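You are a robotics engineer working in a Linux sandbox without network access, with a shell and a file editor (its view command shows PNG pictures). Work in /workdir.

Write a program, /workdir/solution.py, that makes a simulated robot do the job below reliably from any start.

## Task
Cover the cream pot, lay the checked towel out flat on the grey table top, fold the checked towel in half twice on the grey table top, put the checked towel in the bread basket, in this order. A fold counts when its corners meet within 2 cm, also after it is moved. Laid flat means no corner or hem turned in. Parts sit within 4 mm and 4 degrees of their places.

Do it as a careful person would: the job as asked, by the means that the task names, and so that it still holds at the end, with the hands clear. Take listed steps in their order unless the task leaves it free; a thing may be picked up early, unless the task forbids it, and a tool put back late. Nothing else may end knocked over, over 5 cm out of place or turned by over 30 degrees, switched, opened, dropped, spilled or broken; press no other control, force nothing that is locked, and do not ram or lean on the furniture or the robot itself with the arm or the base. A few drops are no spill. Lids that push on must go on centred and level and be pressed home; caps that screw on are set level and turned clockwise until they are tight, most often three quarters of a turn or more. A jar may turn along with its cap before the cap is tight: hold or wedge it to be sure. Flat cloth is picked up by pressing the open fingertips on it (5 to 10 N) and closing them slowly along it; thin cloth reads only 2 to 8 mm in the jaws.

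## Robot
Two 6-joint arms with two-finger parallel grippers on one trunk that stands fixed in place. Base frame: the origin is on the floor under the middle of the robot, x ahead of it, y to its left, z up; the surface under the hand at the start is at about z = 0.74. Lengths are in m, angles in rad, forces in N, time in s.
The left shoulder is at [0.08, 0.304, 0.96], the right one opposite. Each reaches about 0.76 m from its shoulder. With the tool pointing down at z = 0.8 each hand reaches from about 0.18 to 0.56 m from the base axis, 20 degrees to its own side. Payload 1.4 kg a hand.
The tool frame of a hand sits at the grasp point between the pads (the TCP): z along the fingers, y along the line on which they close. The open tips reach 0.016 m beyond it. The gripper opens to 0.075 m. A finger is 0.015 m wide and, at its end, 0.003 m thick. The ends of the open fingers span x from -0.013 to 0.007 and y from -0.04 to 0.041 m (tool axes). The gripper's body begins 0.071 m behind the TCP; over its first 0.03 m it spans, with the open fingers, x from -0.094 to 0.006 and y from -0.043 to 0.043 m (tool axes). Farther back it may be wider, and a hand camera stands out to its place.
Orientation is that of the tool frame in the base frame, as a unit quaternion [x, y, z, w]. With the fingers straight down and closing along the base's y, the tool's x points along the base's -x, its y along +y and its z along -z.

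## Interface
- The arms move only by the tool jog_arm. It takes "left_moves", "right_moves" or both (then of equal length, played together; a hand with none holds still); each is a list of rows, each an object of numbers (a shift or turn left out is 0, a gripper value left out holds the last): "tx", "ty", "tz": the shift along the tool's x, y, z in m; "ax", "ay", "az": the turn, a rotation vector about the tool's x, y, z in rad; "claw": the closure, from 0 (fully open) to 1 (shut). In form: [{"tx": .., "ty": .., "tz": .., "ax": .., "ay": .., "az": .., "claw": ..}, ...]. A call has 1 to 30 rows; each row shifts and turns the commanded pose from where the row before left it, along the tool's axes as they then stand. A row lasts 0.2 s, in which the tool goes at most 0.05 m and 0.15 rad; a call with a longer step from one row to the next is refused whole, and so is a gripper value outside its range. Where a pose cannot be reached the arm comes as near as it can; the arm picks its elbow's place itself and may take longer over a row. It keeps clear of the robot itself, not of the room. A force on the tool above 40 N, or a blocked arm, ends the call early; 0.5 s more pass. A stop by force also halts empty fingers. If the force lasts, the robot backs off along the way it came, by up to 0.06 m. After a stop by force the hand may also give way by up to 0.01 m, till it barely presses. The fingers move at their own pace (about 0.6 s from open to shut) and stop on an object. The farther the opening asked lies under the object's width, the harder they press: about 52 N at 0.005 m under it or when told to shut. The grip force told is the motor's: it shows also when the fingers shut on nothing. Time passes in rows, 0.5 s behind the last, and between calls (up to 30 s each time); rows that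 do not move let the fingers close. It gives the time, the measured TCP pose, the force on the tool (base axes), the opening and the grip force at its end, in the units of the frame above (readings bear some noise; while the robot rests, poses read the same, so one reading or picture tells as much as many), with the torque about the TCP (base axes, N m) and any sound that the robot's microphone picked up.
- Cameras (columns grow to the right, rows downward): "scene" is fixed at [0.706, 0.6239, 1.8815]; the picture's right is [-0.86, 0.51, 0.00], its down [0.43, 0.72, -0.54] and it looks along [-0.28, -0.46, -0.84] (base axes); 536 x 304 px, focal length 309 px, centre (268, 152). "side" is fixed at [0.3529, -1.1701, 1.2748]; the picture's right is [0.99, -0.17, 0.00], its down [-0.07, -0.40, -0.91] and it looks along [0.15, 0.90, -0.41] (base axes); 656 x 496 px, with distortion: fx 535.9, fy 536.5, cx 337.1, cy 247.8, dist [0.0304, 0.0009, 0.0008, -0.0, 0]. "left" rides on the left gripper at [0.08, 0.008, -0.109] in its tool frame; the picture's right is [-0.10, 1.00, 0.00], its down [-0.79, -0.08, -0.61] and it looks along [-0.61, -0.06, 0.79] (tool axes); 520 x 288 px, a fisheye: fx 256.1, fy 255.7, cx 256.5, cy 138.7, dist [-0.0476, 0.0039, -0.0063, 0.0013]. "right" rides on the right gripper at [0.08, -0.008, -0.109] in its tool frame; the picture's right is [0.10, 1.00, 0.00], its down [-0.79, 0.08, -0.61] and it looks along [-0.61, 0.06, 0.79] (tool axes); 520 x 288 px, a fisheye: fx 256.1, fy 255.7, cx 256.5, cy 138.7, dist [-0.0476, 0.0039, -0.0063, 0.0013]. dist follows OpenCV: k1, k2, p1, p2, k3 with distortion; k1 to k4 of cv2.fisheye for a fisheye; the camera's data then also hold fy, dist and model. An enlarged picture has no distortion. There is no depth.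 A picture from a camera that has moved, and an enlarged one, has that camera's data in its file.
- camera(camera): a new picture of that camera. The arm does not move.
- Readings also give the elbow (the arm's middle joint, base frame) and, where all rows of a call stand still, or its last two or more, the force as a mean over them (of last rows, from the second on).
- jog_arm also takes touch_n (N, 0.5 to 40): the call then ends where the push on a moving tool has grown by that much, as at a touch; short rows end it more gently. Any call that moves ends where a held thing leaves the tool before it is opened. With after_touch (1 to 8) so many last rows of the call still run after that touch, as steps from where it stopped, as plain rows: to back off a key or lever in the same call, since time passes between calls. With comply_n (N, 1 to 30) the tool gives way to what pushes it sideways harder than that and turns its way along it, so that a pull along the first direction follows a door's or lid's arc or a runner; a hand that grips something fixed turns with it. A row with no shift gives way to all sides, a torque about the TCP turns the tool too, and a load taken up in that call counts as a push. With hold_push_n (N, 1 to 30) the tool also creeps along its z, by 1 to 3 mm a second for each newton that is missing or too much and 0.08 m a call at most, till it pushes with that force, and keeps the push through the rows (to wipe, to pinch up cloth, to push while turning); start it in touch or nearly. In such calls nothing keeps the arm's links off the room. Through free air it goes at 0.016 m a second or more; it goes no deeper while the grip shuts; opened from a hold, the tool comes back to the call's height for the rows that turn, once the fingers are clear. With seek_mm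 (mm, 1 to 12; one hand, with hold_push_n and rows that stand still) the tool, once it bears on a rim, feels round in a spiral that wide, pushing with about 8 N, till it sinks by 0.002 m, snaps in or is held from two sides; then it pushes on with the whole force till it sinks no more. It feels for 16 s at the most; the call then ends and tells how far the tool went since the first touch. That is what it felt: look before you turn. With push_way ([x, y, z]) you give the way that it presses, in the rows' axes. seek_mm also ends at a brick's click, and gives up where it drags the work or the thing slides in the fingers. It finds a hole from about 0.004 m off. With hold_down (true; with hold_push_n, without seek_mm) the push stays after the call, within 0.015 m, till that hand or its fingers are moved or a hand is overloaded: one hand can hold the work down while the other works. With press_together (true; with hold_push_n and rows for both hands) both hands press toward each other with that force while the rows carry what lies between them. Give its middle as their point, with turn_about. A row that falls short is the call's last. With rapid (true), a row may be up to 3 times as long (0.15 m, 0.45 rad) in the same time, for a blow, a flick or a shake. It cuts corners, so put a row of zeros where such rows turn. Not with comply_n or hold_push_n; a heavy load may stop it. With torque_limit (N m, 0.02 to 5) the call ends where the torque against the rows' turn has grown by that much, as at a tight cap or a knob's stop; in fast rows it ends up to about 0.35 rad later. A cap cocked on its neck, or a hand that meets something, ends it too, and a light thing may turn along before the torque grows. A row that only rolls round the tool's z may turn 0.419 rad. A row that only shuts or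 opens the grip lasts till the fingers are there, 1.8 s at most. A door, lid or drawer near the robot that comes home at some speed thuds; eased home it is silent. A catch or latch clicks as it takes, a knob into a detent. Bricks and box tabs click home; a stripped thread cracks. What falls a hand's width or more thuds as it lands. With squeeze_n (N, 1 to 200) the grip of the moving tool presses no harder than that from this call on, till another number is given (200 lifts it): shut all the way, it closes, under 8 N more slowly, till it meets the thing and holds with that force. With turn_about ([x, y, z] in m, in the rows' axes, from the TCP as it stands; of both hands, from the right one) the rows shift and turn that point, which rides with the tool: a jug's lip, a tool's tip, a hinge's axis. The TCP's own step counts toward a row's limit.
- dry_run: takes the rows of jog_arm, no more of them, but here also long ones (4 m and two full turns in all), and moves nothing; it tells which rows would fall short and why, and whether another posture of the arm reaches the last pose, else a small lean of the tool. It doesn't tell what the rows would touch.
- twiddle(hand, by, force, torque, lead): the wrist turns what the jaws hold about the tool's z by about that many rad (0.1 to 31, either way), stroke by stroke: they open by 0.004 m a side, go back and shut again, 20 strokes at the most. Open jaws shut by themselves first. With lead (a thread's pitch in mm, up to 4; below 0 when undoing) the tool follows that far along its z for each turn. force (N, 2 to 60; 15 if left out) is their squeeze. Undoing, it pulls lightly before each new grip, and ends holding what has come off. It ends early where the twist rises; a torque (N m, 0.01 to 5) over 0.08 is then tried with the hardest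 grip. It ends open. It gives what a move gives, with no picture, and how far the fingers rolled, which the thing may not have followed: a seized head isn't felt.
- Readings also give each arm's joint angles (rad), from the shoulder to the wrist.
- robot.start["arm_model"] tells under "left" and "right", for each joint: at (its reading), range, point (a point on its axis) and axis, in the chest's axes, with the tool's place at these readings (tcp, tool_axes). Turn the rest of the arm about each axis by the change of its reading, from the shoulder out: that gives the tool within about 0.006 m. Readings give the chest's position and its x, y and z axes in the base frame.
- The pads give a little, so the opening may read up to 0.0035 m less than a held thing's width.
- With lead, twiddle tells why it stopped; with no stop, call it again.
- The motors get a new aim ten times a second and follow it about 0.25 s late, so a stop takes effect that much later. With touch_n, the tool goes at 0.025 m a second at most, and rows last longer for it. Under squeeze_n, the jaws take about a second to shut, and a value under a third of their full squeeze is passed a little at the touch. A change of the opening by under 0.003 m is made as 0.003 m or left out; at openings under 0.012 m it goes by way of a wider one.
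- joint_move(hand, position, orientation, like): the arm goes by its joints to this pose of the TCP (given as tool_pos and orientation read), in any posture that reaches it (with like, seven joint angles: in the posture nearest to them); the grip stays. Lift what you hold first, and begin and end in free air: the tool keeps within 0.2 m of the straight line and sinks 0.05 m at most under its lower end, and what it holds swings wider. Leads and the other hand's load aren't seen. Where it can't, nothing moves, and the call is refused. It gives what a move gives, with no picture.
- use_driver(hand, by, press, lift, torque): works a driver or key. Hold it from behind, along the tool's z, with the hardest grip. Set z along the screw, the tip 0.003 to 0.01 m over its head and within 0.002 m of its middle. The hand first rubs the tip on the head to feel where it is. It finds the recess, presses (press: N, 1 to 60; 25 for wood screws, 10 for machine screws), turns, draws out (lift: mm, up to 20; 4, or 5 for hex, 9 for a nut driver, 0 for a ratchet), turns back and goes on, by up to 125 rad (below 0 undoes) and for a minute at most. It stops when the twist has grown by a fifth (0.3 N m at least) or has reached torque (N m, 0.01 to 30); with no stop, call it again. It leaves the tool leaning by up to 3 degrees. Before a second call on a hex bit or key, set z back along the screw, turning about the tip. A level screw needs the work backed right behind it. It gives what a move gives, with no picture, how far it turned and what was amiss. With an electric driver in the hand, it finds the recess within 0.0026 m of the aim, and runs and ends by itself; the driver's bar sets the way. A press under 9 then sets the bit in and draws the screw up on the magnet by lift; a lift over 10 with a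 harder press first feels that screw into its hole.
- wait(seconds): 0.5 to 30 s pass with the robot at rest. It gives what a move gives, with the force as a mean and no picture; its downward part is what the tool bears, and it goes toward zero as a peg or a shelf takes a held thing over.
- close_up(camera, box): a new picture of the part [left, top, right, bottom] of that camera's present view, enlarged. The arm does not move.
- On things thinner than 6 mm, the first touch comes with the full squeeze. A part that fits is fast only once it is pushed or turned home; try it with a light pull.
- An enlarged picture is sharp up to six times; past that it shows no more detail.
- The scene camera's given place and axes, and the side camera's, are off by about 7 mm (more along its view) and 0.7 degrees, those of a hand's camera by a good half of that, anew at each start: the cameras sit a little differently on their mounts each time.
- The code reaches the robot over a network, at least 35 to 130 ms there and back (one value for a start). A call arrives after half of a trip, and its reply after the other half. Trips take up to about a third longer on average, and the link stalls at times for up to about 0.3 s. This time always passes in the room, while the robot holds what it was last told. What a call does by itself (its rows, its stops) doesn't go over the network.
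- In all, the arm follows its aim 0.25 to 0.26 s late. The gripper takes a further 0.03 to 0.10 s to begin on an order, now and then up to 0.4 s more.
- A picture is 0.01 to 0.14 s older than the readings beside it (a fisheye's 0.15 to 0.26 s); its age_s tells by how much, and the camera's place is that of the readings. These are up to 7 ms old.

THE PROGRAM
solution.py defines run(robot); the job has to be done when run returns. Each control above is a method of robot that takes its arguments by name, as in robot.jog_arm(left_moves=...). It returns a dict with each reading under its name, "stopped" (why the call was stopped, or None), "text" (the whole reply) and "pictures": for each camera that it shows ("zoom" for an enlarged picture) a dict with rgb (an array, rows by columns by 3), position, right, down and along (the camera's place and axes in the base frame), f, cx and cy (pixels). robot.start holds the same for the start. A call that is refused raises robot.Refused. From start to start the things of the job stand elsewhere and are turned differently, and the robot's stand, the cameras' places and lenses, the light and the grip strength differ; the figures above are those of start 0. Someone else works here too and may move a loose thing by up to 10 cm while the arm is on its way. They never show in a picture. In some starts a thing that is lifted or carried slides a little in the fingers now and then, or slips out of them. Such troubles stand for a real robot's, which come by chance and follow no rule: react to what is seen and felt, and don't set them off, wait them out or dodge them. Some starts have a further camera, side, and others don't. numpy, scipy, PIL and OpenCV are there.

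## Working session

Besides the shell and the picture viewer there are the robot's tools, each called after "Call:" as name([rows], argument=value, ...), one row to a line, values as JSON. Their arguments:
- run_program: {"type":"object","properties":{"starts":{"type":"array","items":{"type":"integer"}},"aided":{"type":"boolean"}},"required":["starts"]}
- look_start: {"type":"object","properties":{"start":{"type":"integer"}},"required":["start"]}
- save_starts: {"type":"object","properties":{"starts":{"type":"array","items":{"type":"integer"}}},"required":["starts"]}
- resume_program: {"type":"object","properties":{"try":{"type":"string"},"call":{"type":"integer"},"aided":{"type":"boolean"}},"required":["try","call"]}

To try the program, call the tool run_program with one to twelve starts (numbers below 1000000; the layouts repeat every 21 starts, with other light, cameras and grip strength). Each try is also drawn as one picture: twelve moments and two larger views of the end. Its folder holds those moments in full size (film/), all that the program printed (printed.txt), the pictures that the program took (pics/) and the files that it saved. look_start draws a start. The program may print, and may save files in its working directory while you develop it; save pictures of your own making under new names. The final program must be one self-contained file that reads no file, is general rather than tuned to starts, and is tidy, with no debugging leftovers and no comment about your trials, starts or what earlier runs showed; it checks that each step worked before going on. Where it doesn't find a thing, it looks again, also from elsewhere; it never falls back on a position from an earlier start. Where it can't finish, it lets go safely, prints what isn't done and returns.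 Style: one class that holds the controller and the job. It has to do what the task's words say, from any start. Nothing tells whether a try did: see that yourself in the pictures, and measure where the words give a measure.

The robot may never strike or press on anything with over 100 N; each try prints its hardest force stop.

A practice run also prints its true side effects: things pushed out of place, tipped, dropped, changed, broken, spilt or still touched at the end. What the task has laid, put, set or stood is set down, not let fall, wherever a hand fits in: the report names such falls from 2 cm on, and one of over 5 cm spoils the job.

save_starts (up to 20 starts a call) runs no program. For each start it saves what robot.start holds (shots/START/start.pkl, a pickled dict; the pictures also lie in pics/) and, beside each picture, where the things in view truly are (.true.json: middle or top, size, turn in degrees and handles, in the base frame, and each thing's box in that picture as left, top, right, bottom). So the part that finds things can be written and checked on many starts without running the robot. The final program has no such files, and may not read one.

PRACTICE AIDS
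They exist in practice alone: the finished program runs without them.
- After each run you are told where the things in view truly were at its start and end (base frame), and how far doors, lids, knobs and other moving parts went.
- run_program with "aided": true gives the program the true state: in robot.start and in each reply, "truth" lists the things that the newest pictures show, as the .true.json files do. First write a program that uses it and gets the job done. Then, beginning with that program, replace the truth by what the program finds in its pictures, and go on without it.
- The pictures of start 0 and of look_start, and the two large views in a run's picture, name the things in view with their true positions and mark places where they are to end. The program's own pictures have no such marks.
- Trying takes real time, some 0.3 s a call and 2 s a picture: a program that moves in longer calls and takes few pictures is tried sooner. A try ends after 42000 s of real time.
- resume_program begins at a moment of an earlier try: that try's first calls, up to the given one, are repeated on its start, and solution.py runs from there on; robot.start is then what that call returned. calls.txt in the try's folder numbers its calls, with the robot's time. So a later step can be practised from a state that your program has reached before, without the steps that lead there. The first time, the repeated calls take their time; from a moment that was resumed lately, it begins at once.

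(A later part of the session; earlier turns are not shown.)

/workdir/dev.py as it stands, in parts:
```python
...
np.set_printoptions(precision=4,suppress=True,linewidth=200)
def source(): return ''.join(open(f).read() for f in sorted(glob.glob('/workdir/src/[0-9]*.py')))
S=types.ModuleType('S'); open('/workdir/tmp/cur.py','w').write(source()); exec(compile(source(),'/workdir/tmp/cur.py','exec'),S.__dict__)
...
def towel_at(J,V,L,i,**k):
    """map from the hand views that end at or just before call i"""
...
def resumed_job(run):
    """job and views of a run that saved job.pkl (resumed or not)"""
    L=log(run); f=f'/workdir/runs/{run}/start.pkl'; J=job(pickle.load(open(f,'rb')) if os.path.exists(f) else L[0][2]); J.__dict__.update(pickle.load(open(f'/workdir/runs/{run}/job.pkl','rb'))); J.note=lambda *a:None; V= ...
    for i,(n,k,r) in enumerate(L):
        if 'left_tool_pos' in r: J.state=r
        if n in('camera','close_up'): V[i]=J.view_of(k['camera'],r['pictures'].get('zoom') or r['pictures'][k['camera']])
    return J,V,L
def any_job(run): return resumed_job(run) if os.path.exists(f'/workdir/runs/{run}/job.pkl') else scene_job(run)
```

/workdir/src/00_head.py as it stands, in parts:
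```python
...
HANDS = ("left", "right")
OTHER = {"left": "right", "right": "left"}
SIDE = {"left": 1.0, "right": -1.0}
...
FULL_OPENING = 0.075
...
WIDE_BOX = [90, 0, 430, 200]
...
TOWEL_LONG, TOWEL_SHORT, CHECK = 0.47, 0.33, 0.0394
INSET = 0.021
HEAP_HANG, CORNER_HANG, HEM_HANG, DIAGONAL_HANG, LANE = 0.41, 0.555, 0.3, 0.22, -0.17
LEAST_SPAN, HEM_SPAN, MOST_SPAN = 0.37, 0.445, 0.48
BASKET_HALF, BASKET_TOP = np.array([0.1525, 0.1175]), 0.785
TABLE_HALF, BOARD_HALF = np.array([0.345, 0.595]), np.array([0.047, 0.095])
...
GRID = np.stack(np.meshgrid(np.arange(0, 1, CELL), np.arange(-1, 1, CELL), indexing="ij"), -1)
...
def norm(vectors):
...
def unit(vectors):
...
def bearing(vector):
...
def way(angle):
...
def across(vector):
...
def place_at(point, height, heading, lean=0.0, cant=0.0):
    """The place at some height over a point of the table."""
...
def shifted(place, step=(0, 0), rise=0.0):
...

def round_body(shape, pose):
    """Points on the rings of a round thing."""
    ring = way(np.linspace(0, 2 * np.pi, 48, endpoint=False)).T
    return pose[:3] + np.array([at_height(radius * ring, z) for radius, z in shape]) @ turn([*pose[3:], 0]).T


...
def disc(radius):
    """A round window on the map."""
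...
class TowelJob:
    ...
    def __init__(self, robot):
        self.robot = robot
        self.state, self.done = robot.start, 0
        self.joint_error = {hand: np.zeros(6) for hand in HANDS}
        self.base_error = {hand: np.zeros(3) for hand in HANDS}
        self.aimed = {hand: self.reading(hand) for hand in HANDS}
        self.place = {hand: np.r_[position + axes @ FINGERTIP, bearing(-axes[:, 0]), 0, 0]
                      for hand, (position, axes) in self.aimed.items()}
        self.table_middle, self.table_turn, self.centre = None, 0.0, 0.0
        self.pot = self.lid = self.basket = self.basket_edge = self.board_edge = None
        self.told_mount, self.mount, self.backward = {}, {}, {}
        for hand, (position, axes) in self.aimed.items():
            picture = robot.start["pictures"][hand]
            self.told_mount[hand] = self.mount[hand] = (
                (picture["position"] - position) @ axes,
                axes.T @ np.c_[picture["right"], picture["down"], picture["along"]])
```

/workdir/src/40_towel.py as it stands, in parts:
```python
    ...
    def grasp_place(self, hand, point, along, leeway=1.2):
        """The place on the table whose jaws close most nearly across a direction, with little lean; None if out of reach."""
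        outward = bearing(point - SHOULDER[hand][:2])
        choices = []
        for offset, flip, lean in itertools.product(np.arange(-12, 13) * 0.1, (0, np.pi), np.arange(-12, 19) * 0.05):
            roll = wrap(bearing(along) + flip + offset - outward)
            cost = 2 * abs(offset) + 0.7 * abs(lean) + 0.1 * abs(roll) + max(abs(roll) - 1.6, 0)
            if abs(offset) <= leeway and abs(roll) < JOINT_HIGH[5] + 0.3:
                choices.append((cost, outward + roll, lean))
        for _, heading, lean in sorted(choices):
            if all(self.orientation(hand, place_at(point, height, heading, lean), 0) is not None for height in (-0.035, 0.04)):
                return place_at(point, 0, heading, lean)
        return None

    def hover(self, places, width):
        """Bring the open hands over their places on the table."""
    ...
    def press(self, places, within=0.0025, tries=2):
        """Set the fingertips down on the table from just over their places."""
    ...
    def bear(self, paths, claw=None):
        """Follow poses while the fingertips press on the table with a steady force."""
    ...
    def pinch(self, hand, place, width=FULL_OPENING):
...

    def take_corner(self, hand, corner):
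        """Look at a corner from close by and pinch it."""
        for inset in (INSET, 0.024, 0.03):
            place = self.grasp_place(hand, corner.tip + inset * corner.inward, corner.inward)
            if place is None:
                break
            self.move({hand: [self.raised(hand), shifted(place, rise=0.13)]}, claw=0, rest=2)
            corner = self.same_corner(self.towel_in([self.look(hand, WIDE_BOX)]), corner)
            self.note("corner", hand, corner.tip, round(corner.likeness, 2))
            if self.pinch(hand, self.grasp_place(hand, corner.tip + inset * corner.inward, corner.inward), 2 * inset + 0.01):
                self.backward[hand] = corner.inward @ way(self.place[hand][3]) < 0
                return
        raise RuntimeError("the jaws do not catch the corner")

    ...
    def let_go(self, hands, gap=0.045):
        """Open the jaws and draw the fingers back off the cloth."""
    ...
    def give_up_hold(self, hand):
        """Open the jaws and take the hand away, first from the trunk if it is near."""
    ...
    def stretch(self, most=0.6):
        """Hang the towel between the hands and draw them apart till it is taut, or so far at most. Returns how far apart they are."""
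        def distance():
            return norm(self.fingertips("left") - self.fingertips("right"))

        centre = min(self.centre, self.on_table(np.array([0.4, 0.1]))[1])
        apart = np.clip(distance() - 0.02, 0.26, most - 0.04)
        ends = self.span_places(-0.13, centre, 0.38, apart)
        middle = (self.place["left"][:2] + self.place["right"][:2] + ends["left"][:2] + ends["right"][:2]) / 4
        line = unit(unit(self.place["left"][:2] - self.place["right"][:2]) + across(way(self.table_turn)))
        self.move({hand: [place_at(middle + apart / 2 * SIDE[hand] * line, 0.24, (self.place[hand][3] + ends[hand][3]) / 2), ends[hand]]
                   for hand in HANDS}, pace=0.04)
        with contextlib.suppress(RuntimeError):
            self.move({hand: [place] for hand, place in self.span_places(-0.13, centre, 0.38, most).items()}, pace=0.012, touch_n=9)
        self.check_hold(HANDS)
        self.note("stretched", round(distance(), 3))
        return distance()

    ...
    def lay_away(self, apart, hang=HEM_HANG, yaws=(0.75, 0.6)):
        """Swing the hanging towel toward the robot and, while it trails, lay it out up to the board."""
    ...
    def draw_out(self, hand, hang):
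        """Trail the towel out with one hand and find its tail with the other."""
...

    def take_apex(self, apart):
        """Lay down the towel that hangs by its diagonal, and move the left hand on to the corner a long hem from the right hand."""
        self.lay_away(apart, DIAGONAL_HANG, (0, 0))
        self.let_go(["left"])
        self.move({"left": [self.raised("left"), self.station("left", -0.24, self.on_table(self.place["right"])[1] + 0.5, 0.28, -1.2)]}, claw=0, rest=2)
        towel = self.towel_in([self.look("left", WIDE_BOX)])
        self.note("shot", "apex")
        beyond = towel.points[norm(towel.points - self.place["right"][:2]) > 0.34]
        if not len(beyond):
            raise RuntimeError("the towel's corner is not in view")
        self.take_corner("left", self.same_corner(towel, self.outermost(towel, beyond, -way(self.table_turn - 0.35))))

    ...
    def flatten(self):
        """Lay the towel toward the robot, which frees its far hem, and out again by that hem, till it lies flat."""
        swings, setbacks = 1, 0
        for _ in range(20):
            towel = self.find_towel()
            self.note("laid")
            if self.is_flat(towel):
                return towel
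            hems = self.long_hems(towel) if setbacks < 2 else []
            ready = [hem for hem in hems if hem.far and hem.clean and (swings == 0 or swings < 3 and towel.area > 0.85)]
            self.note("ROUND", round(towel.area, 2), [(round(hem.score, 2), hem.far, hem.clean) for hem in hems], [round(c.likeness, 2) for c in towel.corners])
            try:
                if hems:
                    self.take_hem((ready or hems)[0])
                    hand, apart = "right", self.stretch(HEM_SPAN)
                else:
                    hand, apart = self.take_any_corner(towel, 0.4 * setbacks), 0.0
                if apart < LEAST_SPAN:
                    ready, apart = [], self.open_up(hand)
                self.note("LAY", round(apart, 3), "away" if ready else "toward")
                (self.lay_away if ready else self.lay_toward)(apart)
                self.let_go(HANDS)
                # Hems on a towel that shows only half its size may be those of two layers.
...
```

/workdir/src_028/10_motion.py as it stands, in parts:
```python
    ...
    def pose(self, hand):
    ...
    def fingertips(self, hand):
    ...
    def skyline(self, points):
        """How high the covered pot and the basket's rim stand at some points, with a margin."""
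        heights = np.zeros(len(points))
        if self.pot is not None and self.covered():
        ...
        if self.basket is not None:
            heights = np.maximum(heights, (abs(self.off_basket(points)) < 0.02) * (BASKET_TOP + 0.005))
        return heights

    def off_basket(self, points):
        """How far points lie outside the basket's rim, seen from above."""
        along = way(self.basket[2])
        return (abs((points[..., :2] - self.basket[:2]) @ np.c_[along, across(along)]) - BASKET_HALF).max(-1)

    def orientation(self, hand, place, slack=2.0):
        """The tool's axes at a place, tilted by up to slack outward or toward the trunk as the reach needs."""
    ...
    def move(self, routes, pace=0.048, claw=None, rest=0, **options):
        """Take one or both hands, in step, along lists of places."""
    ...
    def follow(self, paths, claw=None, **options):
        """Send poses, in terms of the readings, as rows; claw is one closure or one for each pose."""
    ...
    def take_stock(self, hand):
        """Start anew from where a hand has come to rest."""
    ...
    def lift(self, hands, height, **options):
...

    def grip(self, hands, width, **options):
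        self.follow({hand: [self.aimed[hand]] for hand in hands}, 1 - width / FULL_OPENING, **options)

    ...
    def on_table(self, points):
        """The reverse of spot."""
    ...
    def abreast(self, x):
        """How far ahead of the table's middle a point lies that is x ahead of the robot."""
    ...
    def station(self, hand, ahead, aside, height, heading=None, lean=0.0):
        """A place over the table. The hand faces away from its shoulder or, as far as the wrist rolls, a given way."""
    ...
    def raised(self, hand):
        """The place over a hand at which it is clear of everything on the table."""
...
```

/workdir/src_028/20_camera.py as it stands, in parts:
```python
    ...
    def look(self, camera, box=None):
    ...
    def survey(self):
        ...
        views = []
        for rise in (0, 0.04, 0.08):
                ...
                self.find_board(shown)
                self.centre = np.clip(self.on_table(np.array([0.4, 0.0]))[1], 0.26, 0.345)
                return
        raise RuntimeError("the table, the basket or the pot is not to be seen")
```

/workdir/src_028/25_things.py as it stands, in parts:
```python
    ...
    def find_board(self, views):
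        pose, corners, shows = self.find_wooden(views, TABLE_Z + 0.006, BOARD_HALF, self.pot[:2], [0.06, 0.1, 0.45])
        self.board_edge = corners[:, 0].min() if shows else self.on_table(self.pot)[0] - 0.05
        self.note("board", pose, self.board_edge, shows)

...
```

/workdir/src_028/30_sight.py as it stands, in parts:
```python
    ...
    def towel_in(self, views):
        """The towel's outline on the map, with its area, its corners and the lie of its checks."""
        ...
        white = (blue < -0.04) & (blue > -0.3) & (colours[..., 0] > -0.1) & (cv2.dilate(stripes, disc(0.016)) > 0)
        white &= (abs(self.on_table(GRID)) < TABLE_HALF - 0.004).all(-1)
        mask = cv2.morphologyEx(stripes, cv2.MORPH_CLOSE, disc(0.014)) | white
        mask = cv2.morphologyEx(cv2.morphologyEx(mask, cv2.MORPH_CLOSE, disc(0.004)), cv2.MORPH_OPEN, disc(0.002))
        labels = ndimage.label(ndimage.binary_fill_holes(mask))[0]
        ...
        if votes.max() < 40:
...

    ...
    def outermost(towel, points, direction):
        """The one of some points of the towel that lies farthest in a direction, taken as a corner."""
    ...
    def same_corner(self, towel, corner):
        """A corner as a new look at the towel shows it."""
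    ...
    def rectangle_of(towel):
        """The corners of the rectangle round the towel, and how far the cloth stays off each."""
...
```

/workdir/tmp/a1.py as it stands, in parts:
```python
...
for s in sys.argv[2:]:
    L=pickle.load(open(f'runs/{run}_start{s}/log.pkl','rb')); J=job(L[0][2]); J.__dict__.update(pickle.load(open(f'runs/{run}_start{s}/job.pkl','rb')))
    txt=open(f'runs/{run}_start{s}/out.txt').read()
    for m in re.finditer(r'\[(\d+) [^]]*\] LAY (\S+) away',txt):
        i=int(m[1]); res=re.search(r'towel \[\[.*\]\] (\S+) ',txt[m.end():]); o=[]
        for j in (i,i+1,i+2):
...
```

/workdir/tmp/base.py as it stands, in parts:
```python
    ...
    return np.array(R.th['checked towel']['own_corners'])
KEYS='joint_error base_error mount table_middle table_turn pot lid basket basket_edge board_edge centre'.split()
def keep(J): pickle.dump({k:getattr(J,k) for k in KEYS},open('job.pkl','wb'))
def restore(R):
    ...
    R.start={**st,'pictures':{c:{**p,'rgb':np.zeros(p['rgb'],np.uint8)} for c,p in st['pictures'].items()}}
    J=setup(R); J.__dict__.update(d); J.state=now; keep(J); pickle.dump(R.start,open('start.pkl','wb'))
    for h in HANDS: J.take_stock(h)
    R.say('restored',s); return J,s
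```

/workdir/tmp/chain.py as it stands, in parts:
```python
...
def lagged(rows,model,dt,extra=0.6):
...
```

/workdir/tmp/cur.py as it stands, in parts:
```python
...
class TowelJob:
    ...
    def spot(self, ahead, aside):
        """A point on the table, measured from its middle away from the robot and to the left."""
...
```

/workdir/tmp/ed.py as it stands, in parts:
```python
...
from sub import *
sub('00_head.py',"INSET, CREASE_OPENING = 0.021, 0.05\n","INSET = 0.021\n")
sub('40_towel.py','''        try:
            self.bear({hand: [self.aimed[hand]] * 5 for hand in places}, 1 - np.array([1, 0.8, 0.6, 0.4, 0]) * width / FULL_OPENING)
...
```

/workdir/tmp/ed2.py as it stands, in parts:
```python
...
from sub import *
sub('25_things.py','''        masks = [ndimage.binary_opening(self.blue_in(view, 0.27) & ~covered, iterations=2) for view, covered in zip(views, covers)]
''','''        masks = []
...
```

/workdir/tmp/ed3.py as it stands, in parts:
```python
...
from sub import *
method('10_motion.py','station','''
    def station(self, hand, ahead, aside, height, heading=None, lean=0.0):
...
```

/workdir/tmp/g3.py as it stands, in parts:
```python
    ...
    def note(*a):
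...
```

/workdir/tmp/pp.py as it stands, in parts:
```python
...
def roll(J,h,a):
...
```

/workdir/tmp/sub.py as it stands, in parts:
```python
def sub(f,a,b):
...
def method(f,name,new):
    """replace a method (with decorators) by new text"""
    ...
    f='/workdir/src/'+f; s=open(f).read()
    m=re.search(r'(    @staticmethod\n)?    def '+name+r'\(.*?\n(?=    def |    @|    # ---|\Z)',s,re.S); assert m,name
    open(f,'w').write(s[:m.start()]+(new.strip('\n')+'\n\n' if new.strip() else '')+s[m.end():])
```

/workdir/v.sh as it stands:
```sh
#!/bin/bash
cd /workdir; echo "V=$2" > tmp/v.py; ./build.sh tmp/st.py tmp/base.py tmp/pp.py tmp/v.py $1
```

```bash
cd /workdir; export OMP_NUM_THREADS=1; cp -r src src_033
python3 - <<'E'
import sys; sys.path.insert(0,'tmp')
from sub import *
# motion
sub('10_motion.py','''        self.follow({hand: [self.aimed[hand]] for hand in hands}, 1 - width / FULL_OPENING, **options)''','''        """Set the jaws, also where the arm falls short of its pose."""
        with contextlib.suppress(RuntimeError):
            self.follow({hand: [self.aimed[hand]] for hand in hands}, 1 - width / FULL_OPENING)''')
sub('10_motion.py','def grip(self, hands, width, **options):','def grip(self, hands, width):')
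sub('10_motion.py','self.table_turn, self.centre = None, 0.0, 0.0','self.table_turn, self.centre, self.lane = None, 0.0, 0.0, 0.0')
sub('10_motion.py','self.basket_edge = self.board_edge = None','self.basket_edge = self.board = self.board_edge = None')
method('10_motion.py','off_basket','''
    def off_basket(self, points):
        return outside(self.basket, BASKET_HALF, points)
''')
sub('00_head.py','''def round_body(''','''def outside(pose, half, points):
    """How far points lie outside a rectangle with this middle and turn, seen from above."""
    return (abs((points[..., :2] - pose[:2]) @ np.c_[way(pose[2]), across(way(pose[2]))]) - half).max(-1)


def round_body(''')
sub('00_head.py','HEAP_HANG, CORNER_HANG, HEM_HANG, DIAGONAL_HANG, LANE = 0.41, 0.555, 0.3, 0.22, -0.17','HEAP_HANG, CORNER_HANG, HEM_HANG, DIAGONAL_HANG = 0.41, 0.555, 0.3, 0.22')
sub('00_head.py','LEAST_SPAN, HEM_SPAN, MOST_SPAN = 0.37, 0.445, 0.48','LEAST_SPAN, HEM_SPAN, DIAGONAL_SPAN = 0.37, 0.445, 0.55')
sub('20_camera.py','''[1], 0.26, 0.345)
''','''[1], 0.29, 0.345)
                self.lane = max(-0.17, self.abreast(0.35))
''')
sub('25_things.py','''        self.board_edge = corners[:, 0].min() if shows else self.on_table(self.pot)[0] - 0.05
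''','''        self.board = pose if shows else np.r_[self.pot[:2] + BOARD_HALF[1] / 2 * across(way(self.table_turn)), self.table_turn]
        self.board_edge = corners[:, 0].min() if shows else self.on_table(self.pot)[0] - BOARD_HALF[0]
''')
sub('30_sight.py','''        white &= (abs(self.on_table(GRID)) < TABLE_HALF - 0.004).all(-1)
        mask = cv2.morphologyEx(stripes, cv2.MORPH_CLOSE, disc(0.014)) | white
''','''        top = (abs(self.on_table(GRID)) < TABLE_HALF - 0.003).all(-1)
        mask = (cv2.morphologyEx(stripes * top, cv2.MORPH_CLOSE, disc(0.014)) | white) * top
''')
s=open('src/40_towel.py').read().replace('LANE','self.lane'); open('src/40_towel.py','w').write(s)
sub('40_towel.py','''            if all(self.orientation(hand, place_at(point, height, heading, lean), 0) is not None for height in (-0.035, 0.04)):
''','''            clear = outside(self.board, BOARD_HALF, point + np.outer([-0.028, 0.028], across(way(heading)))).min() > 0.006
            if clear and all(self.orientation(hand, place_at(point, height, heading, lean), 0) is not None for height in (-0.035, 0.04)):
''')
method('40_towel.py','take_corner','''
    def corner_place(self, hand, corner, least=INSET):
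        """The place for pinching a corner as near its tip as can be, and the opening for it."""
        for inset in least + np.arange(4) * 0.005:
            place = self.grasp_place(hand, corner.tip + inset * corner.inward, corner.inward)
            if place is not None:
                return place, min(2 * inset + 0.01, FULL_OPENING)
        raise RuntimeError("the towel lies out of reach")

    def take_corner(self, hand, corner):
        """Look at a corner from close by and pinch it. Returns how like a hemmed corner it looked."""
        for inset in (INSET, 0.024, 0.03):
            self.move({hand: [self.raised(hand), shifted(self.corner_place(hand, corner, inset)[0], rise=0.13)]}, claw=0, rest=2)
            corner = self.same_corner(self.towel_in([self.look(hand, WIDE_BOX)]), corner)
            self.note("corner", hand, corner.tip, round(corner.likeness, 2))
            if self.pinch(hand, *self.corner_place(hand, corner, inset)):
                self.backward[hand] = corner.inward @ way(self.place[hand][3]) < 0
                return corner.likeness
        raise RuntimeError("the jaws do not catch the corner")
''')
sub('40_towel.py','np.clip(distance() - 0.02, 0.26, most - 0.04)','np.clip(distance() - 0.02, 0.3, most - 0.04)')
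method('40_towel.py','take_apex','''
    def take_apex(self, hand, apart):
        """Lay down the stretched towel and move one hand on to the corner that trails on its side."""
        side, held = SIDE[hand], OTHER[hand]
        self.lay_away(apart, np.interp(apart, [HEM_SPAN, DIAGONAL_SPAN], [HEM_HANG - 0.03, DIAGONAL_HANG]), (0, 0))
        self.let_go([hand])
        self.move({hand: [self.raised(hand), self.station(hand, max(-0.24, self.abreast(0.28)), self.on_table(self.place[held])[1] + 0.5 * side, 0.28, -1.2 * side)]}, claw=0, rest=2)
        towel = self.towel_in([self.look(hand, WIDE_BOX)])
        self.note("shot", "apex")
        beyond = towel.points[norm(towel.points - self.place[held][:2]) > 0.34]
        if not len(beyond):
            raise RuntimeError("the towel's corner is not in view")
        return self.take_corner(hand, self.same_corner(towel, self.outermost(towel, beyond, -way(self.table_turn - 0.35 * side))))
''')
method('40_towel.py','open_up','''
    def open_up(self, held):
        """From a corner in one hand, change holds till a long hem is stretched between both. Returns how far apart they are."""
        apart = 0.0
        for _ in range(5):
            hand = OTHER[held]
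            if apart < LEAST_SPAN:
                self.give_up_hold(hand)
                self.take_corner(hand, self.draw_out(held, CORNER_HANG))
                apart = self.stretch()
            likeness, apart = self.take_apex(hand, apart), self.stretch()
            if LEAST_SPAN < apart < HEM_SPAN:
                return apart
            # A tail is often tucked under, so the hand that surely has a corner keeps it.
            held, apart = (hand, apart) if likeness > 0.4 else (held, 0.0)
        raise RuntimeError("the towel does not open")
''')
method('40_towel.py','is_flat','''
    def side_corners(self, towel, sign):
        """The towel's two far corners or, with sign -1, its two near ones, as the hands' sides have them."""
        ahead = way(self.table_turn)
        return {hand: self.outermost(towel, towel.points, sign * ahead + SIDE[hand] * across(ahead)) for hand in HANDS}

    def is_flat(self, towel):
        """Whether the towel shows its whole size and all four corners are where a rectangle has them."""
        far, near = self.side_corners(towel, 1), self.side_corners(towel, -1)
        ring = np.array([corner.tip for corner in (far["left"], far["right"], near["right"], near["left"])])
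        short = [TOWEL_LONG, TOWEL_SHORT] * 2 - norm(ring - np.roll(ring, -1, 0))
        self.note("flat?", round(towel.area, 3), short, self.rectangle_of(towel)[1], self.on_table(ring)[:, 0])
        return towel.area > 0.98 and abs(short).max() < 0.02

    def smooth(self, towel):
        """Drag the near ends of the towel's sides out with a fingertip each. Tells whether any lagged."""
        far, near = self.side_corners(towel, 1), self.side_corners(towel, -1)
        hem, places, drags = far["left"].tip - far["right"].tip, {}, {}
        if towel.area < 0.8 or abs(norm(hem) - TOWEL_LONG) > 0.03 or not all(
                any(norm(corner.tip - end.tip) < 0.02 for corner in towel.corners) for end in near.values()):
            return False
        for hand, corner in near.items():
            back, inward = across(unit(hem)), -SIDE[hand] * unit(hem)
            home = far[hand].tip + (TOWEL_SHORT + 0.006) * back
            side = way(bearing(corner.inward) + SIDE[hand] * np.pi / 4)
            for up in np.arange(0.03, 0.11, 0.01) if 0.014 < norm(home - corner.tip) < 0.11 else ():
                start = corner.tip + up * side - 0.025 * SIDE[hand] * across(side)
                drag = home - up * back + 0.025 * inward - start
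                drag += 0.006 * unit(drag)
                place = self.grasp_place(hand, start + drag, back)
                if place is not None and (abs(self.on_table(place)) < TABLE_HALF - 0.012).all():
                    places[hand], drags[hand] = shifted(place, -drag), np.r_[drag, 0]
                    break
        if places:
            self.note("smooth", {hand: (places[hand], drags[hand]) for hand in places})
            self.hover(places, 0)
            self.press(places, 0.004, 1)
            self.bear({hand: [(self.aimed[hand][0] + share * drag, self.aimed[hand][1]) for share in np.r_[0, np.linspace(0, 1, 10), 1]]
                       for hand, drag in drags.items()})
            self.note("dragged", {hand: (self.fingertips(hand) - places[hand][:3], self.state[hand + "_force"]) for hand in places})
            for hand in places:
                self.take_stock(hand)
            self.lift(places, 0.06)
        return bool(places)
''')
sub('40_towel.py','''        swings, setbacks = 1, 0
        for _ in range(20):''','''        swings, strokes, setbacks = 1, 0, 0
        for _ in range(30):''')
sub('40_towel.py','''            try:
                if hems:
''','''            try:
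                strokes = (strokes + 1) * (strokes < 2 and self.smooth(towel))
                if strokes:
                    continue
                if hems:
''')
E
grep -n "LANE\|MOST_SPAN" src/*.py; sed -n '/def flatten/,$p' src/40_towel.py
```

```text
src/00_head.py:44:HEAP_HANG, CORNER_HANG, HEM_HANG, DIAGONAL_HANG, LANE = 0.41, 0.555, 0.3, 0.22, -0.17
src/00_head.py:45:LEAST_SPAN, HEM_SPAN, MOST_SPAN = 0.37, 0.445, 0.48
src/40_towel.py:121:        self.move({hand: [self.station(hand, LANE, aside, 0.03)]})
src/40_towel.py:193:                          self.station(hand, LANE, tail + 0.1 * side, hang + 0.03), self.station(hand, LANE, tail, hang + 0.03),
src/40_towel.py:194:                          self.station(hand, LANE, tail + 0.08 * side, hang - 0.025), self.station(hand, LANE, head, height)]})
src/40_towel.py:202:        self.move({other: [self.station(other, LANE - 0.08, head - 0.44 * SIDE[hand], 0.3, 0)]}, claw=0, rest=2)
src/40_towel.py:254:            for longest in (HEM_SPAN - 0.015, MOST_SPAN, MOST_SPAN):
src/40_towel.py:259:            if LEAST_SPAN < apart < MOST_SPAN:
    def flatten(self):
        """Lay the towel toward the robot, which frees its far hem, and out again by that hem, till it lies flat."""
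        swings, setbacks = 1, 0
        for _ in range(20):
            towel = self.find_towel()
            self.note("laid")
            if self.is_flat(towel):
                return towel
            hems = self.long_hems(towel) if setbacks < 2 else []
            ready = [hem for hem in hems if hem.far and hem.clean and (swings == 0 or swings < 3 and towel.area > 0.85)]
            self.note("ROUND", round(towel.area, 2), [(round(hem.score, 2), hem.far, hem.clean) for hem in hems], [round(c.likeness, 2) for c in towel.corners])
            try:
                if hems:
                    self.take_hem((ready or hems)[0])
                    hand, apart = "right", self.stretch(HEM_SPAN)
                else:
                    hand, apart = self.take_any_corner(towel, 0.4 * setbacks), 0.0
                if apart < LEAST_SPAN:
                    ready, apart = [], self.open_up(hand)
                self.note("LAY", round(apart, 3), "away" if ready else "toward")
                (self.lay_away if ready else self.lay_toward)(apart)
                self.let_go(HANDS)
                # Hems on a towel that shows only half its size may be those of two layers.
                swings, setbacks = (swings + 1) * bool(ready), (setbacks + 1) * (bool(hems) and towel.area < 0.56)
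            except SETBACKS as setback:
                self.note("TROUBLE", setback)
                setbacks += 1
                self.recover()
        raise RuntimeError("the towel does not lie flat")
Traceback (most recent call last):
  File "<stdin>", line 8, in <module>
  File "/workdir/tmp/sub.py", line 2, in sub
    f='/workdir/src/'+f; s=open(f).read(); assert s.count(a)==1,(f,s.count(a),a); open(f,'w').write(s.replace(a,b))
                                                  ^^^^^^^^^^^^^
AssertionError: ('/workdir/src/10_motion.py', 0, 'self.table_turn, self.centre = None, 0.0, 0.0')
```

```bash
cd /workdir; ls -t /tmp/bash_jobs.$UID/ | head -3; ls /tmp/bash_jobs.$UID/$(ls -t /tmp/bash_jobs.$UID/ | sed -n 2p); grep -c "def __init__" src/*.py; grep -n "def off_basket\|def grip" src/*.py
```

```text
b4ac6fe48a2e
b4ac6fe48a2e
src/00_head.py:1
src/10_motion.py:0
src/20_camera.py:0
src/25_things.py:0
src/30_sight.py:0
src/35_lid.py:0
src/40_towel.py:0
src/50_fold.py:0
src/devtail.py:1
src/10_motion.py:41:    def off_basket(self, points):
src/10_motion.py:148:    def grip(self, hands, width):
src/20_camera.py:41:    def gripper_in(views):
```

```bash
cd /workdir; export OMP_NUM_THREADS=1; cat > tmp/ed.py <<'E'
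"""rep(old,new), meth(name,new): edit whichever src part holds it; failures are printed, not raised"""
import glob,re
F=sorted(glob.glob('/workdir/src/[0-9]*.py'))
def rep(a,b):
    hit=[(f,open(f).read()) for f in F if a in open(f).read()]
    if len(hit)!=1 or hit[0][1].count(a)!=1: return print('FAILED',[(f,s.count(a)) for f,s in hit],a[:90])
    open(hit[0][0],'w').write(hit[0][1].replace(a,b))
def meth(name,new):
    for f in F:
        s=open(f).read(); m=re.search(r'(    @staticmethod\n)?    def '+name+r'\(.*?\n(?=    def |    @|    # ---|\Z)',s,re.S)
        if m: return open(f,'w').write(s[:m.start()]+(new.strip('\n')+'\n\n' if new.strip() else '')+s[m.end():]) and None
    print('FAILED',name)
E
python3 - <<'E'
import sys; sys.path.insert(0,'tmp')
from ed import *
rep('self.table_turn, self.centre = None, 0.0, 0.0','self.table_turn, self.centre, self.lane = None, 0.0, 0.0, 0.0')
rep('self.basket_edge = self.board_edge = None','self.basket_edge = self.board = self.board_edge = None')
meth('off_basket','''
    def off_basket(self, points):
        return outside(self.basket, BASKET_HALF, points)
''')
rep('''def round_body(''','''def outside(pose, half, points):
    """How far points lie outside a rectangle with this middle and turn, seen from above."""
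    return (abs((points[..., :2] - pose[:2]) @ np.c_[way(pose[2]), across(way(pose[2]))]) - half).max(-1)


def round_body(''')
rep('HEAP_HANG, CORNER_HANG, HEM_HANG, DIAGONAL_HANG, LANE = 0.41, 0.555, 0.3, 0.22, -0.17','HEAP_HANG, CORNER_HANG, HEM_HANG, DIAGONAL_HANG = 0.41, 0.555, 0.3, 0.22')
rep('LEAST_SPAN, HEM_SPAN, MOST_SPAN = 0.37, 0.445, 0.48','LEAST_SPAN, HEM_SPAN, DIAGONAL_SPAN = 0.37, 0.445, 0.55')
rep('''[1], 0.26, 0.345)
''','''[1], 0.29, 0.345)
                self.lane = max(-0.17, self.abreast(0.35))
''')
rep('''        self.board_edge = corners[:, 0].min() if shows else self.on_table(self.pot)[0] - 0.05
''','''        self.board = pose if shows else np.r_[self.pot[:2] + BOARD_HALF[1] / 2 * across(way(self.table_turn)), self.table_turn]
        self.board_edge = corners[:, 0].min() if shows else self.on_table(self.pot)[0] - BOARD_HALF[0]
''')
rep('''        white &= (abs(self.on_table(GRID)) < TABLE_HALF - 0.004).all(-1)
        mask = cv2.morphologyEx(stripes, cv2.MORPH_CLOSE, disc(0.014)) | white
''','''        top = (abs(self.on_table(GRID)) < TABLE_HALF - 0.003).all(-1)
        mask = (cv2.morphologyEx(stripes * top, cv2.MORPH_CLOSE, disc(0.014)) | white) * top
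''')
s=open('src/40_towel.py').read().replace('LANE','self.lane'); open('src/40_towel.py','w').write(s)
rep('''            if all(self.orientation(hand, place_at(point, height, heading, lean), 0) is not None for height in (-0.035, 0.04)):
''','''            clear = outside(self.board, BOARD_HALF, point + np.outer([-0.028, 0.028], across(way(heading)))).min() > 0.006
            if clear and all(self.orientation(hand, place_at(point, height, heading, lean), 0) is not None for height in (-0.035, 0.04)):
''')
meth('take_corner','''
    def corner_place(self, hand, corner, least=INSET):
        """The place for pinching a corner as near its tip as can be, and the opening for it."""
        for inset in least + np.arange(4) * 0.005:
            place = self.grasp_place(hand, corner.tip + inset * corner.inward, corner.inward)
            if place is not None:
                return place, min(2 * inset + 0.01, FULL_OPENING)
        raise RuntimeError("the towel lies out of reach")

    def take_corner(self, hand, corner):
        """Look at a corner from close by and pinch it. Returns how like a hemmed corner it looked."""
        for inset in (INSET, 0.024, 0.03):
            self.move({hand: [self.raised(hand), shifted(self.corner_place(hand, corner, inset)[0], rise=0.13)]}, claw=0, rest=2)
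            corner = self.same_corner(self.towel_in([self.look(hand, WIDE_BOX)]), corner)
            self.note("corner", hand, corner.tip, round(corner.likeness, 2))
            if self.pinch(hand, *self.corner_place(hand, corner, inset)):
                self.backward[hand] = corner.inward @ way(self.place[hand][3]) < 0
                return corner.likeness
        raise RuntimeError("the jaws do not catch the corner")
''')
rep('np.clip(distance() - 0.02, 0.26, most - 0.04)','np.clip(distance() - 0.02, 0.3, most - 0.04)')
meth('take_apex','''
    def take_apex(self, hand, apart):
        """Lay down the stretched towel and move one hand on to the corner that trails on its side."""
        side, held = SIDE[hand], OTHER[hand]
        self.lay_away(apart, np.interp(apart, [HEM_SPAN, DIAGONAL_SPAN], [HEM_HANG - 0.03, DIAGONAL_HANG]), (0, 0))
        self.let_go([hand])
        over = self.station(hand, max(-0.24, self.abreast(0.28)), self.on_table(self.place[held])[1] + 0.5 * side, 0.28, -1.2 * side)
        self.move({hand: [self.raised(hand), over]}, claw=0, rest=2)
        towel = self.towel_in([self.look(hand, WIDE_BOX)])
        self.note("shot", "apex")
        beyond = towel.points[norm(towel.points - self.place[held][:2]) > 0.34]
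        if not len(beyond):
            raise RuntimeError("the towel's corner is not in view")
        return self.take_corner(hand, self.same_corner(towel, self.outermost(towel, beyond, -way(self.table_turn - 0.35 * side))))
''')
meth('open_up','''
    def open_up(self, held):
        """From a corner in one hand, change holds till a long hem is stretched between both. Returns how far apart they are."""
        apart = 0.0
        for _ in range(5):
            hand = OTHER[held]
            if apart < LEAST_SPAN:
                self.give_up_hold(hand)
                self.take_corner(hand, self.draw_out(held, CORNER_HANG))
                apart = self.stretch()
            likeness, apart = self.take_apex(hand, apart), self.stretch()
            if LEAST_SPAN < apart < HEM_SPAN:
                return apart
            # A tail is often tucked under, so the hand that surely has a corner keeps it.
            held, apart = (hand, apart) if likeness > 0.4 else (held, 0.0)
        raise RuntimeError("the towel does not open")
''')
meth('is_flat','''
    def side_corners(self, towel, sign):
        """The towel's two far corners or, with sign -1, its two near ones, each under the hand on its side."""
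        ahead = way(self.table_turn)
        return {hand: self.outermost(towel, towel.points, sign * ahead + SIDE[hand] * across(ahead)) for hand in HANDS}

    def is_flat(self, towel):
        """Whether the towel shows its whole size and its hems their whole length."""
        far, near = self.side_corners(towel, 1), self.side_corners(towel, -1)
        ring = np.array([corner.tip for corner in (far["left"], far["right"], near["right"], near["left"])])
        short = [TOWEL_LONG, TOWEL_SHORT] * 2 - norm(ring - np.roll(ring, -1, 0))
        self.note("flat?", round(towel.area, 3), short, self.rectangle_of(towel)[1], self.on_table(ring)[:, 0])
        return towel.area > 0.98 and abs(short).max() < 0.02

    def smooth(self, towel):
        """Drag the near ends of the towel's sides out with a fingertip each. Tells whether any lagged."""
        far, near = self.side_corners(towel, 1), self.side_corners(towel, -1)
        hem, places, drags = far["left"].tip - far["right"].tip, {}, {}
        if towel.area < 0.8 or abs(norm(hem) - TOWEL_LONG) > 0.03 or not all(
                any(norm(corner.tip - end.tip) < 0.02 for corner in towel.corners) for end in near.values()):
            return False
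        for hand, corner in near.items():
            back, inward = across(unit(hem)), -SIDE[hand] * unit(hem)
            home = far[hand].tip + (TOWEL_SHORT + 0.006) * back
            side = way(bearing(corner.inward) + SIDE[hand] * np.pi / 4)
            for up in np.arange(0.03, 0.11, 0.01) if 0.014 < norm(home - corner.tip) < 0.11 else ():
                start = corner.tip + up * side - 0.025 * SIDE[hand] * across(side)
                drag = home - up * back + 0.025 * inward - start
                drag += 0.006 * unit(drag)
                place = self.grasp_place(hand, start + drag, back)
                if place is not None and (abs(self.on_table(place)) < TABLE_HALF - 0.012).all():
                    places[hand], drags[hand] = shifted(place, -drag), np.r_[drag, 0]
                    break
        if places:
            self.note("smooth", {hand: (places[hand], drags[hand]) for hand in places})
            self.hover(places, 0)
            self.press(places, 0.004, 1)
            self.bear({hand: [(self.aimed[hand][0] + share * drag, self.aimed[hand][1]) for share in np.r_[0, np.linspace(0, 1, 10), 1]]
                       for hand, drag in drags.items()})
            self.note("dragged", {hand: (self.fingertips(hand) - places[hand][:3], self.state[hand + "_force"]) for hand in places})
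            for hand in places:
                self.take_stock(hand)
            self.lift(places, 0.06)
        return bool(places)
''')
rep('''        swings, setbacks = 1, 0
        for _ in range(20):''','''        swings, strokes, setbacks = 1, 0, 0
        for _ in range(30):''')
rep('''            try:
                if hems:
''','''            try:
                strokes = (strokes + 1) * (strokes < 2 and self.smooth(towel))
                if strokes:
                    continue
                if hems:
''')
E
python3 - <<'E'
import re
s=open('dev.py').read()
s=s.replace("""J.note=lambda *a:None; V={}
""","""J.note=lambda *a:None; V={}
    if J.board is None: J.board=np.r_[J.spot(J.board_edge+.047,.355),J.table_turn]; J.lane=-.17
""")
open('dev.py','w').write(s)
s=open('tmp/base.py').read()
s=s.replace("board_edge centre'","board board_edge centre lane'").replace("J.state=now; keep(J)","J.state=now\n    if J.board is None: J.board=np.r_[J.spot(J.board_edge+.047,.355),J.table_turn]; J.lane=max(-.17,J.abreast(.35))\n    keep(J)")
open('tmp/base.py','w').write(s)
E
cat > tmp/a10.py <<'E'
"""flatness test and smoothing plan on all overviews of a run"""
import sys,re; sys.path.insert(0,'.')
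from dev import *
np.set_printoptions(precision=0,suppress=True,linewidth=200)
run=sys.argv[1]
for s in sys.argv[2:]:
    J,V,L=any_job(f'{run}_start{s}'); txt=open(f'runs/{run}_start{s}/out.txt').read()
    for m in re.finditer(r'\[(\d+) [^]]*\] flat\? (\S+)',txt):
        i=int(m[1])
        if float(m[2])<.78: continue
        t,C=towel_at(J,V,L,i); op=re.findall(r'towel \[\[.*\]\] (\S+) ',txt[:m.start()])[-1]; out=[]
        J.note=lambda *a:out.append(a); flat=J.is_flat(t)
        class Stop(Exception): pass
        def hover(*a): raise Stop()
        J.hover=hover
        try: J.smooth(t)
        except Stop: pass
        T=re.search(r'TRUE sides (\[.*?\])',txt[m.end():])[1]
        print(s,i,op,'FLAT' if flat else '    ',round(t.area,3),out[0][2]*1000,out[0][3]*1000,T,{h[0]:(p[:2]*1000,d[:2]*1000,np.degrees(p[3:5])) for h,(p,d) in out[1][1].items()}.__repr__().replace('array','') if len(out)>1 else '')
E
python3 tmp/a10.py 028 84 85 86 88 89 90 96 99 102
```

```text
84 171 0.89      0.929 [17. 29. -5. 23.] [15. 15. 28.  9.] [284. 473. 301. 457.] {'l': (([221., 462.]), ([-34., -20.]), ([ -5., -29.])), 'r': (([226.,  37.]), ([-41.,   5.]), ([ -5., -34.]))}
84 186 0.89      0.928 [15. 27. -3. 23.] [13. 13. 27.  8.] [284. 473. 301. 457.] {'l': (([220., 463.]), ([-34., -20.]), ([ -4., -29.])), 'r': (([226.,  33.]), ([-41.,   7.]), ([ -4., -34.]))}
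84 215 0.83      0.861 [22. 46. -5. 52.] [12. 28. 31. 33.] [264. 471. 272. 461.] {'l': (([225., 447.]), ([-58., -10.]), ([ -3., -34.])), 'r': (([237.,  30.]), ([-57.,  11.]), ([ -3., -34.]))}
84 332 0.86      0.898 [11. 27. 10.  5.] [18. 10.  9.  4.] [300. 457. 329. 459.] {'r': (([227.,  43.]), ([-39.,   0.]), ([ -4., -32.]))}
84 377 0.76      0.797 [-1. 84. 20. 92.] [21. 10. 29. 24.] [173. 455. 167. 469.] 
84 406 0.87      0.929 [14.  2.  0. 75.] [ 15. 108. 126.  34.] [322. 471. 242. 451.] {'l': (([254., 451.]), ([-79., -23.]), ([  2., -32.])), 'r': (([196.,  39.]), ([-16., -20.]), ([  2., -34.]))}
85 180 0.96 FLAT 1.016 [ 6. -4.  4.  8.] [26. 15.  6.  5.] [324. 467. 319. 463.] {'l': (([288., 239.]), ([-18.,  -2.]), ([ 0., -9.]))}
85 211 0.96 FLAT 1.013 [ 6. -6. -4. 12.] [29. 12.  7.  7.] [329. 471. 312. 464.] {'l': (([286., 246.]), ([-21.,  -6.]), ([  1., -11.]))}
85 240 0.96 FLAT 1.013 [10. -6. -2.  6.] [ 6.  8. 11. 16.] [331. 472. 316. 461.] {'l': (([282., 245.]), ([-15., -10.]), ([-0., -9.]))}
85 300 0.91      0.941 [ 6.  2.  2. 44.] [15.  6.  7. 49.] [321. 466. 283. 470.] {'l': (([309., 246.]), ([-41.,   7.]), ([-0., -9.]))}
85 330 0.75      0.782 [-4. 88. 40. 30.] [43. 51.  5.  5.] [243. 472. 305. 423.] 
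85 361 0.97 FLAT 1.008 [18.  6. -4. -4.] [ 7. 15.  9. 18.] [318. 458. 332. 475.] {'l': (([269., 241.]), ([ -1., -20.]), ([ 0., -9.]))}
86 180 0.81      0.847 [ 18. 102.  57.  12.] [ 8. 95. 23. 12.] [159. 454. 325. 455.] 
86 241 0.94 FLAT 0.989 [16. 10.  8. -7.] [29. 11. 11.  9.] [309. 454. 336. 466.] {'r': (([ 336., -111.]), ([-25.,   3.]), ([-2.,  0.]))}
86 307 0.95 FLAT 1.008 [12.  0.  6.  4.] [18. 20. 10.  7.] [312. 461. 328. 466.] 
88 274 0.83      0.859 [ 6. 33. 29. 74.] [38. 10.  6. 64.] [248. 452. 289. 464.] {'l': (([278., 164.]), ([-64.,  23.]), ([ -1., -29.])), 'r': (([ 255., -215.]), ([-48., -17.]), ([ -1., -23.]))}
88 364 0.86      0.894 [ 2. 51. 20. 46.] [68.  3.  8. 49.] [281. 457. 274. 467.] {'l': (([262., 156.]), ([-44.,  15.]), ([ -0., -26.])), 'r': (([ 271., -226.]), ([-56., -25.]), ([ -0., -20.]))}
88 394 0.75      0.781 [  4.  82.  -1. 100.] [11. 13. 14. 20.] [179. 468. 170. 470.] 
89 247 0.96 FLAT 1.005 [ -0.   4. -12.   6.] [ 6.  8.  6. 10.] [330. 472. 321. 459.] {'l': (([268., 267.]), ([-14., -13.]), ([ 1., -6.]))}
90 304 0.95 FLAT 1.007 [-2.  2. 17. 20.] [14.  3.  8. 34.] [311. 436. 325. 469.] 
90 333 0.92      0.979 [18.  4.  6.  4.] [22.  2. 20. 21.] [324. 468. 316. 454.] {'l': (([288., 368.]), ([-16., -22.]), ([-0.,  0.]))}
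96 170 0.97 FLAT 1.027 [-0. -2. -4. 12.] [10.  9. 20. 12.] [328. 474. 326. 465.] {'l': (([227., 408.]), ([-20., -11.]), ([  0., -26.]))}
96 229 0.94 FLAT 0.999 [20.  2. -6. 15.] [10.  6. 25. 16.] [326. 476. 324. 453.] {'l': (([227., 402.]), ([-21., -28.]), ([  1., -26.]))}
96 258 0.98 FLAT 1.025 [10. -2. -8.  7.] [ 6.  8. 19. 12.] [328. 477. 323. 463.] {'l': (([226., 403.]), ([-14., -19.]), ([ -1., -26.]))}
96 288 0.98 FLAT 1.026 [ 2. -4. -6. -0.] [ 6. 11. 13. 11.] [329. 476. 329. 464.] 
96 355 0.95 FLAT 0.989 [10. 10. -2. -4.] [20.  5.  9.  6.] [317. 460. 328. 473.] {'r': (([231.,  -6.]), ([-22.,   4.]), ([ -1., -29.]))}
96 423 0.93      0.976 [20.  6. -6.  1.] [12.  7. 21.  9.] [318. 450. 326. 473.] {'l': (([222., 413.]), ([ -6., -22.]), ([ -1., -23.]))}
99 209 0.9      0.941 [42.  1.  4. 36.] [32.  8.  8. 38.] [322. 472. 300. 453.] 
99 294 0.86      0.898 [ 4. 42. 53.  2.] [ 6. 70.  8.  6.] [246. 469. 325. 435.] 
99 332 0.83      0.871 [ 7. 59. 29. 38.] [18. 68.  4. 20.] [250. 466. 287. 440.] 
99 376 0.82      0.863 [ 9. 46. 31. 52.] [15. 55.  4. 30.] [260. 463. 274. 439.] 
102 337 0.84      0.872 [16. 26.  6. 73.] [12.  5. 17. 45.] [301. 469. 253. 467.] {'l': (([269., 346.]), ([-77.,  -0.]), ([ -1., -34.])), 'r': (([231., -52.]), ([-38.,  -8.]), ([ -1., -34.]))}
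102 367 0.76      0.785 [-4. 73. 32. 92.] [18.  7. 24. 24.] [204. 470. 192. 469.] 
102 397 0.83      0.855 [ 5. 72.  6. 33.] [59.  8. 12. 17.] [251. 469. 290. 470.] {'l': (([222., 363.]), ([-37.,   6.]), ([ -4., -34.])), 'r': (([275., -30.]), ([-80., -19.]), ([ -4., -34.]))}
```

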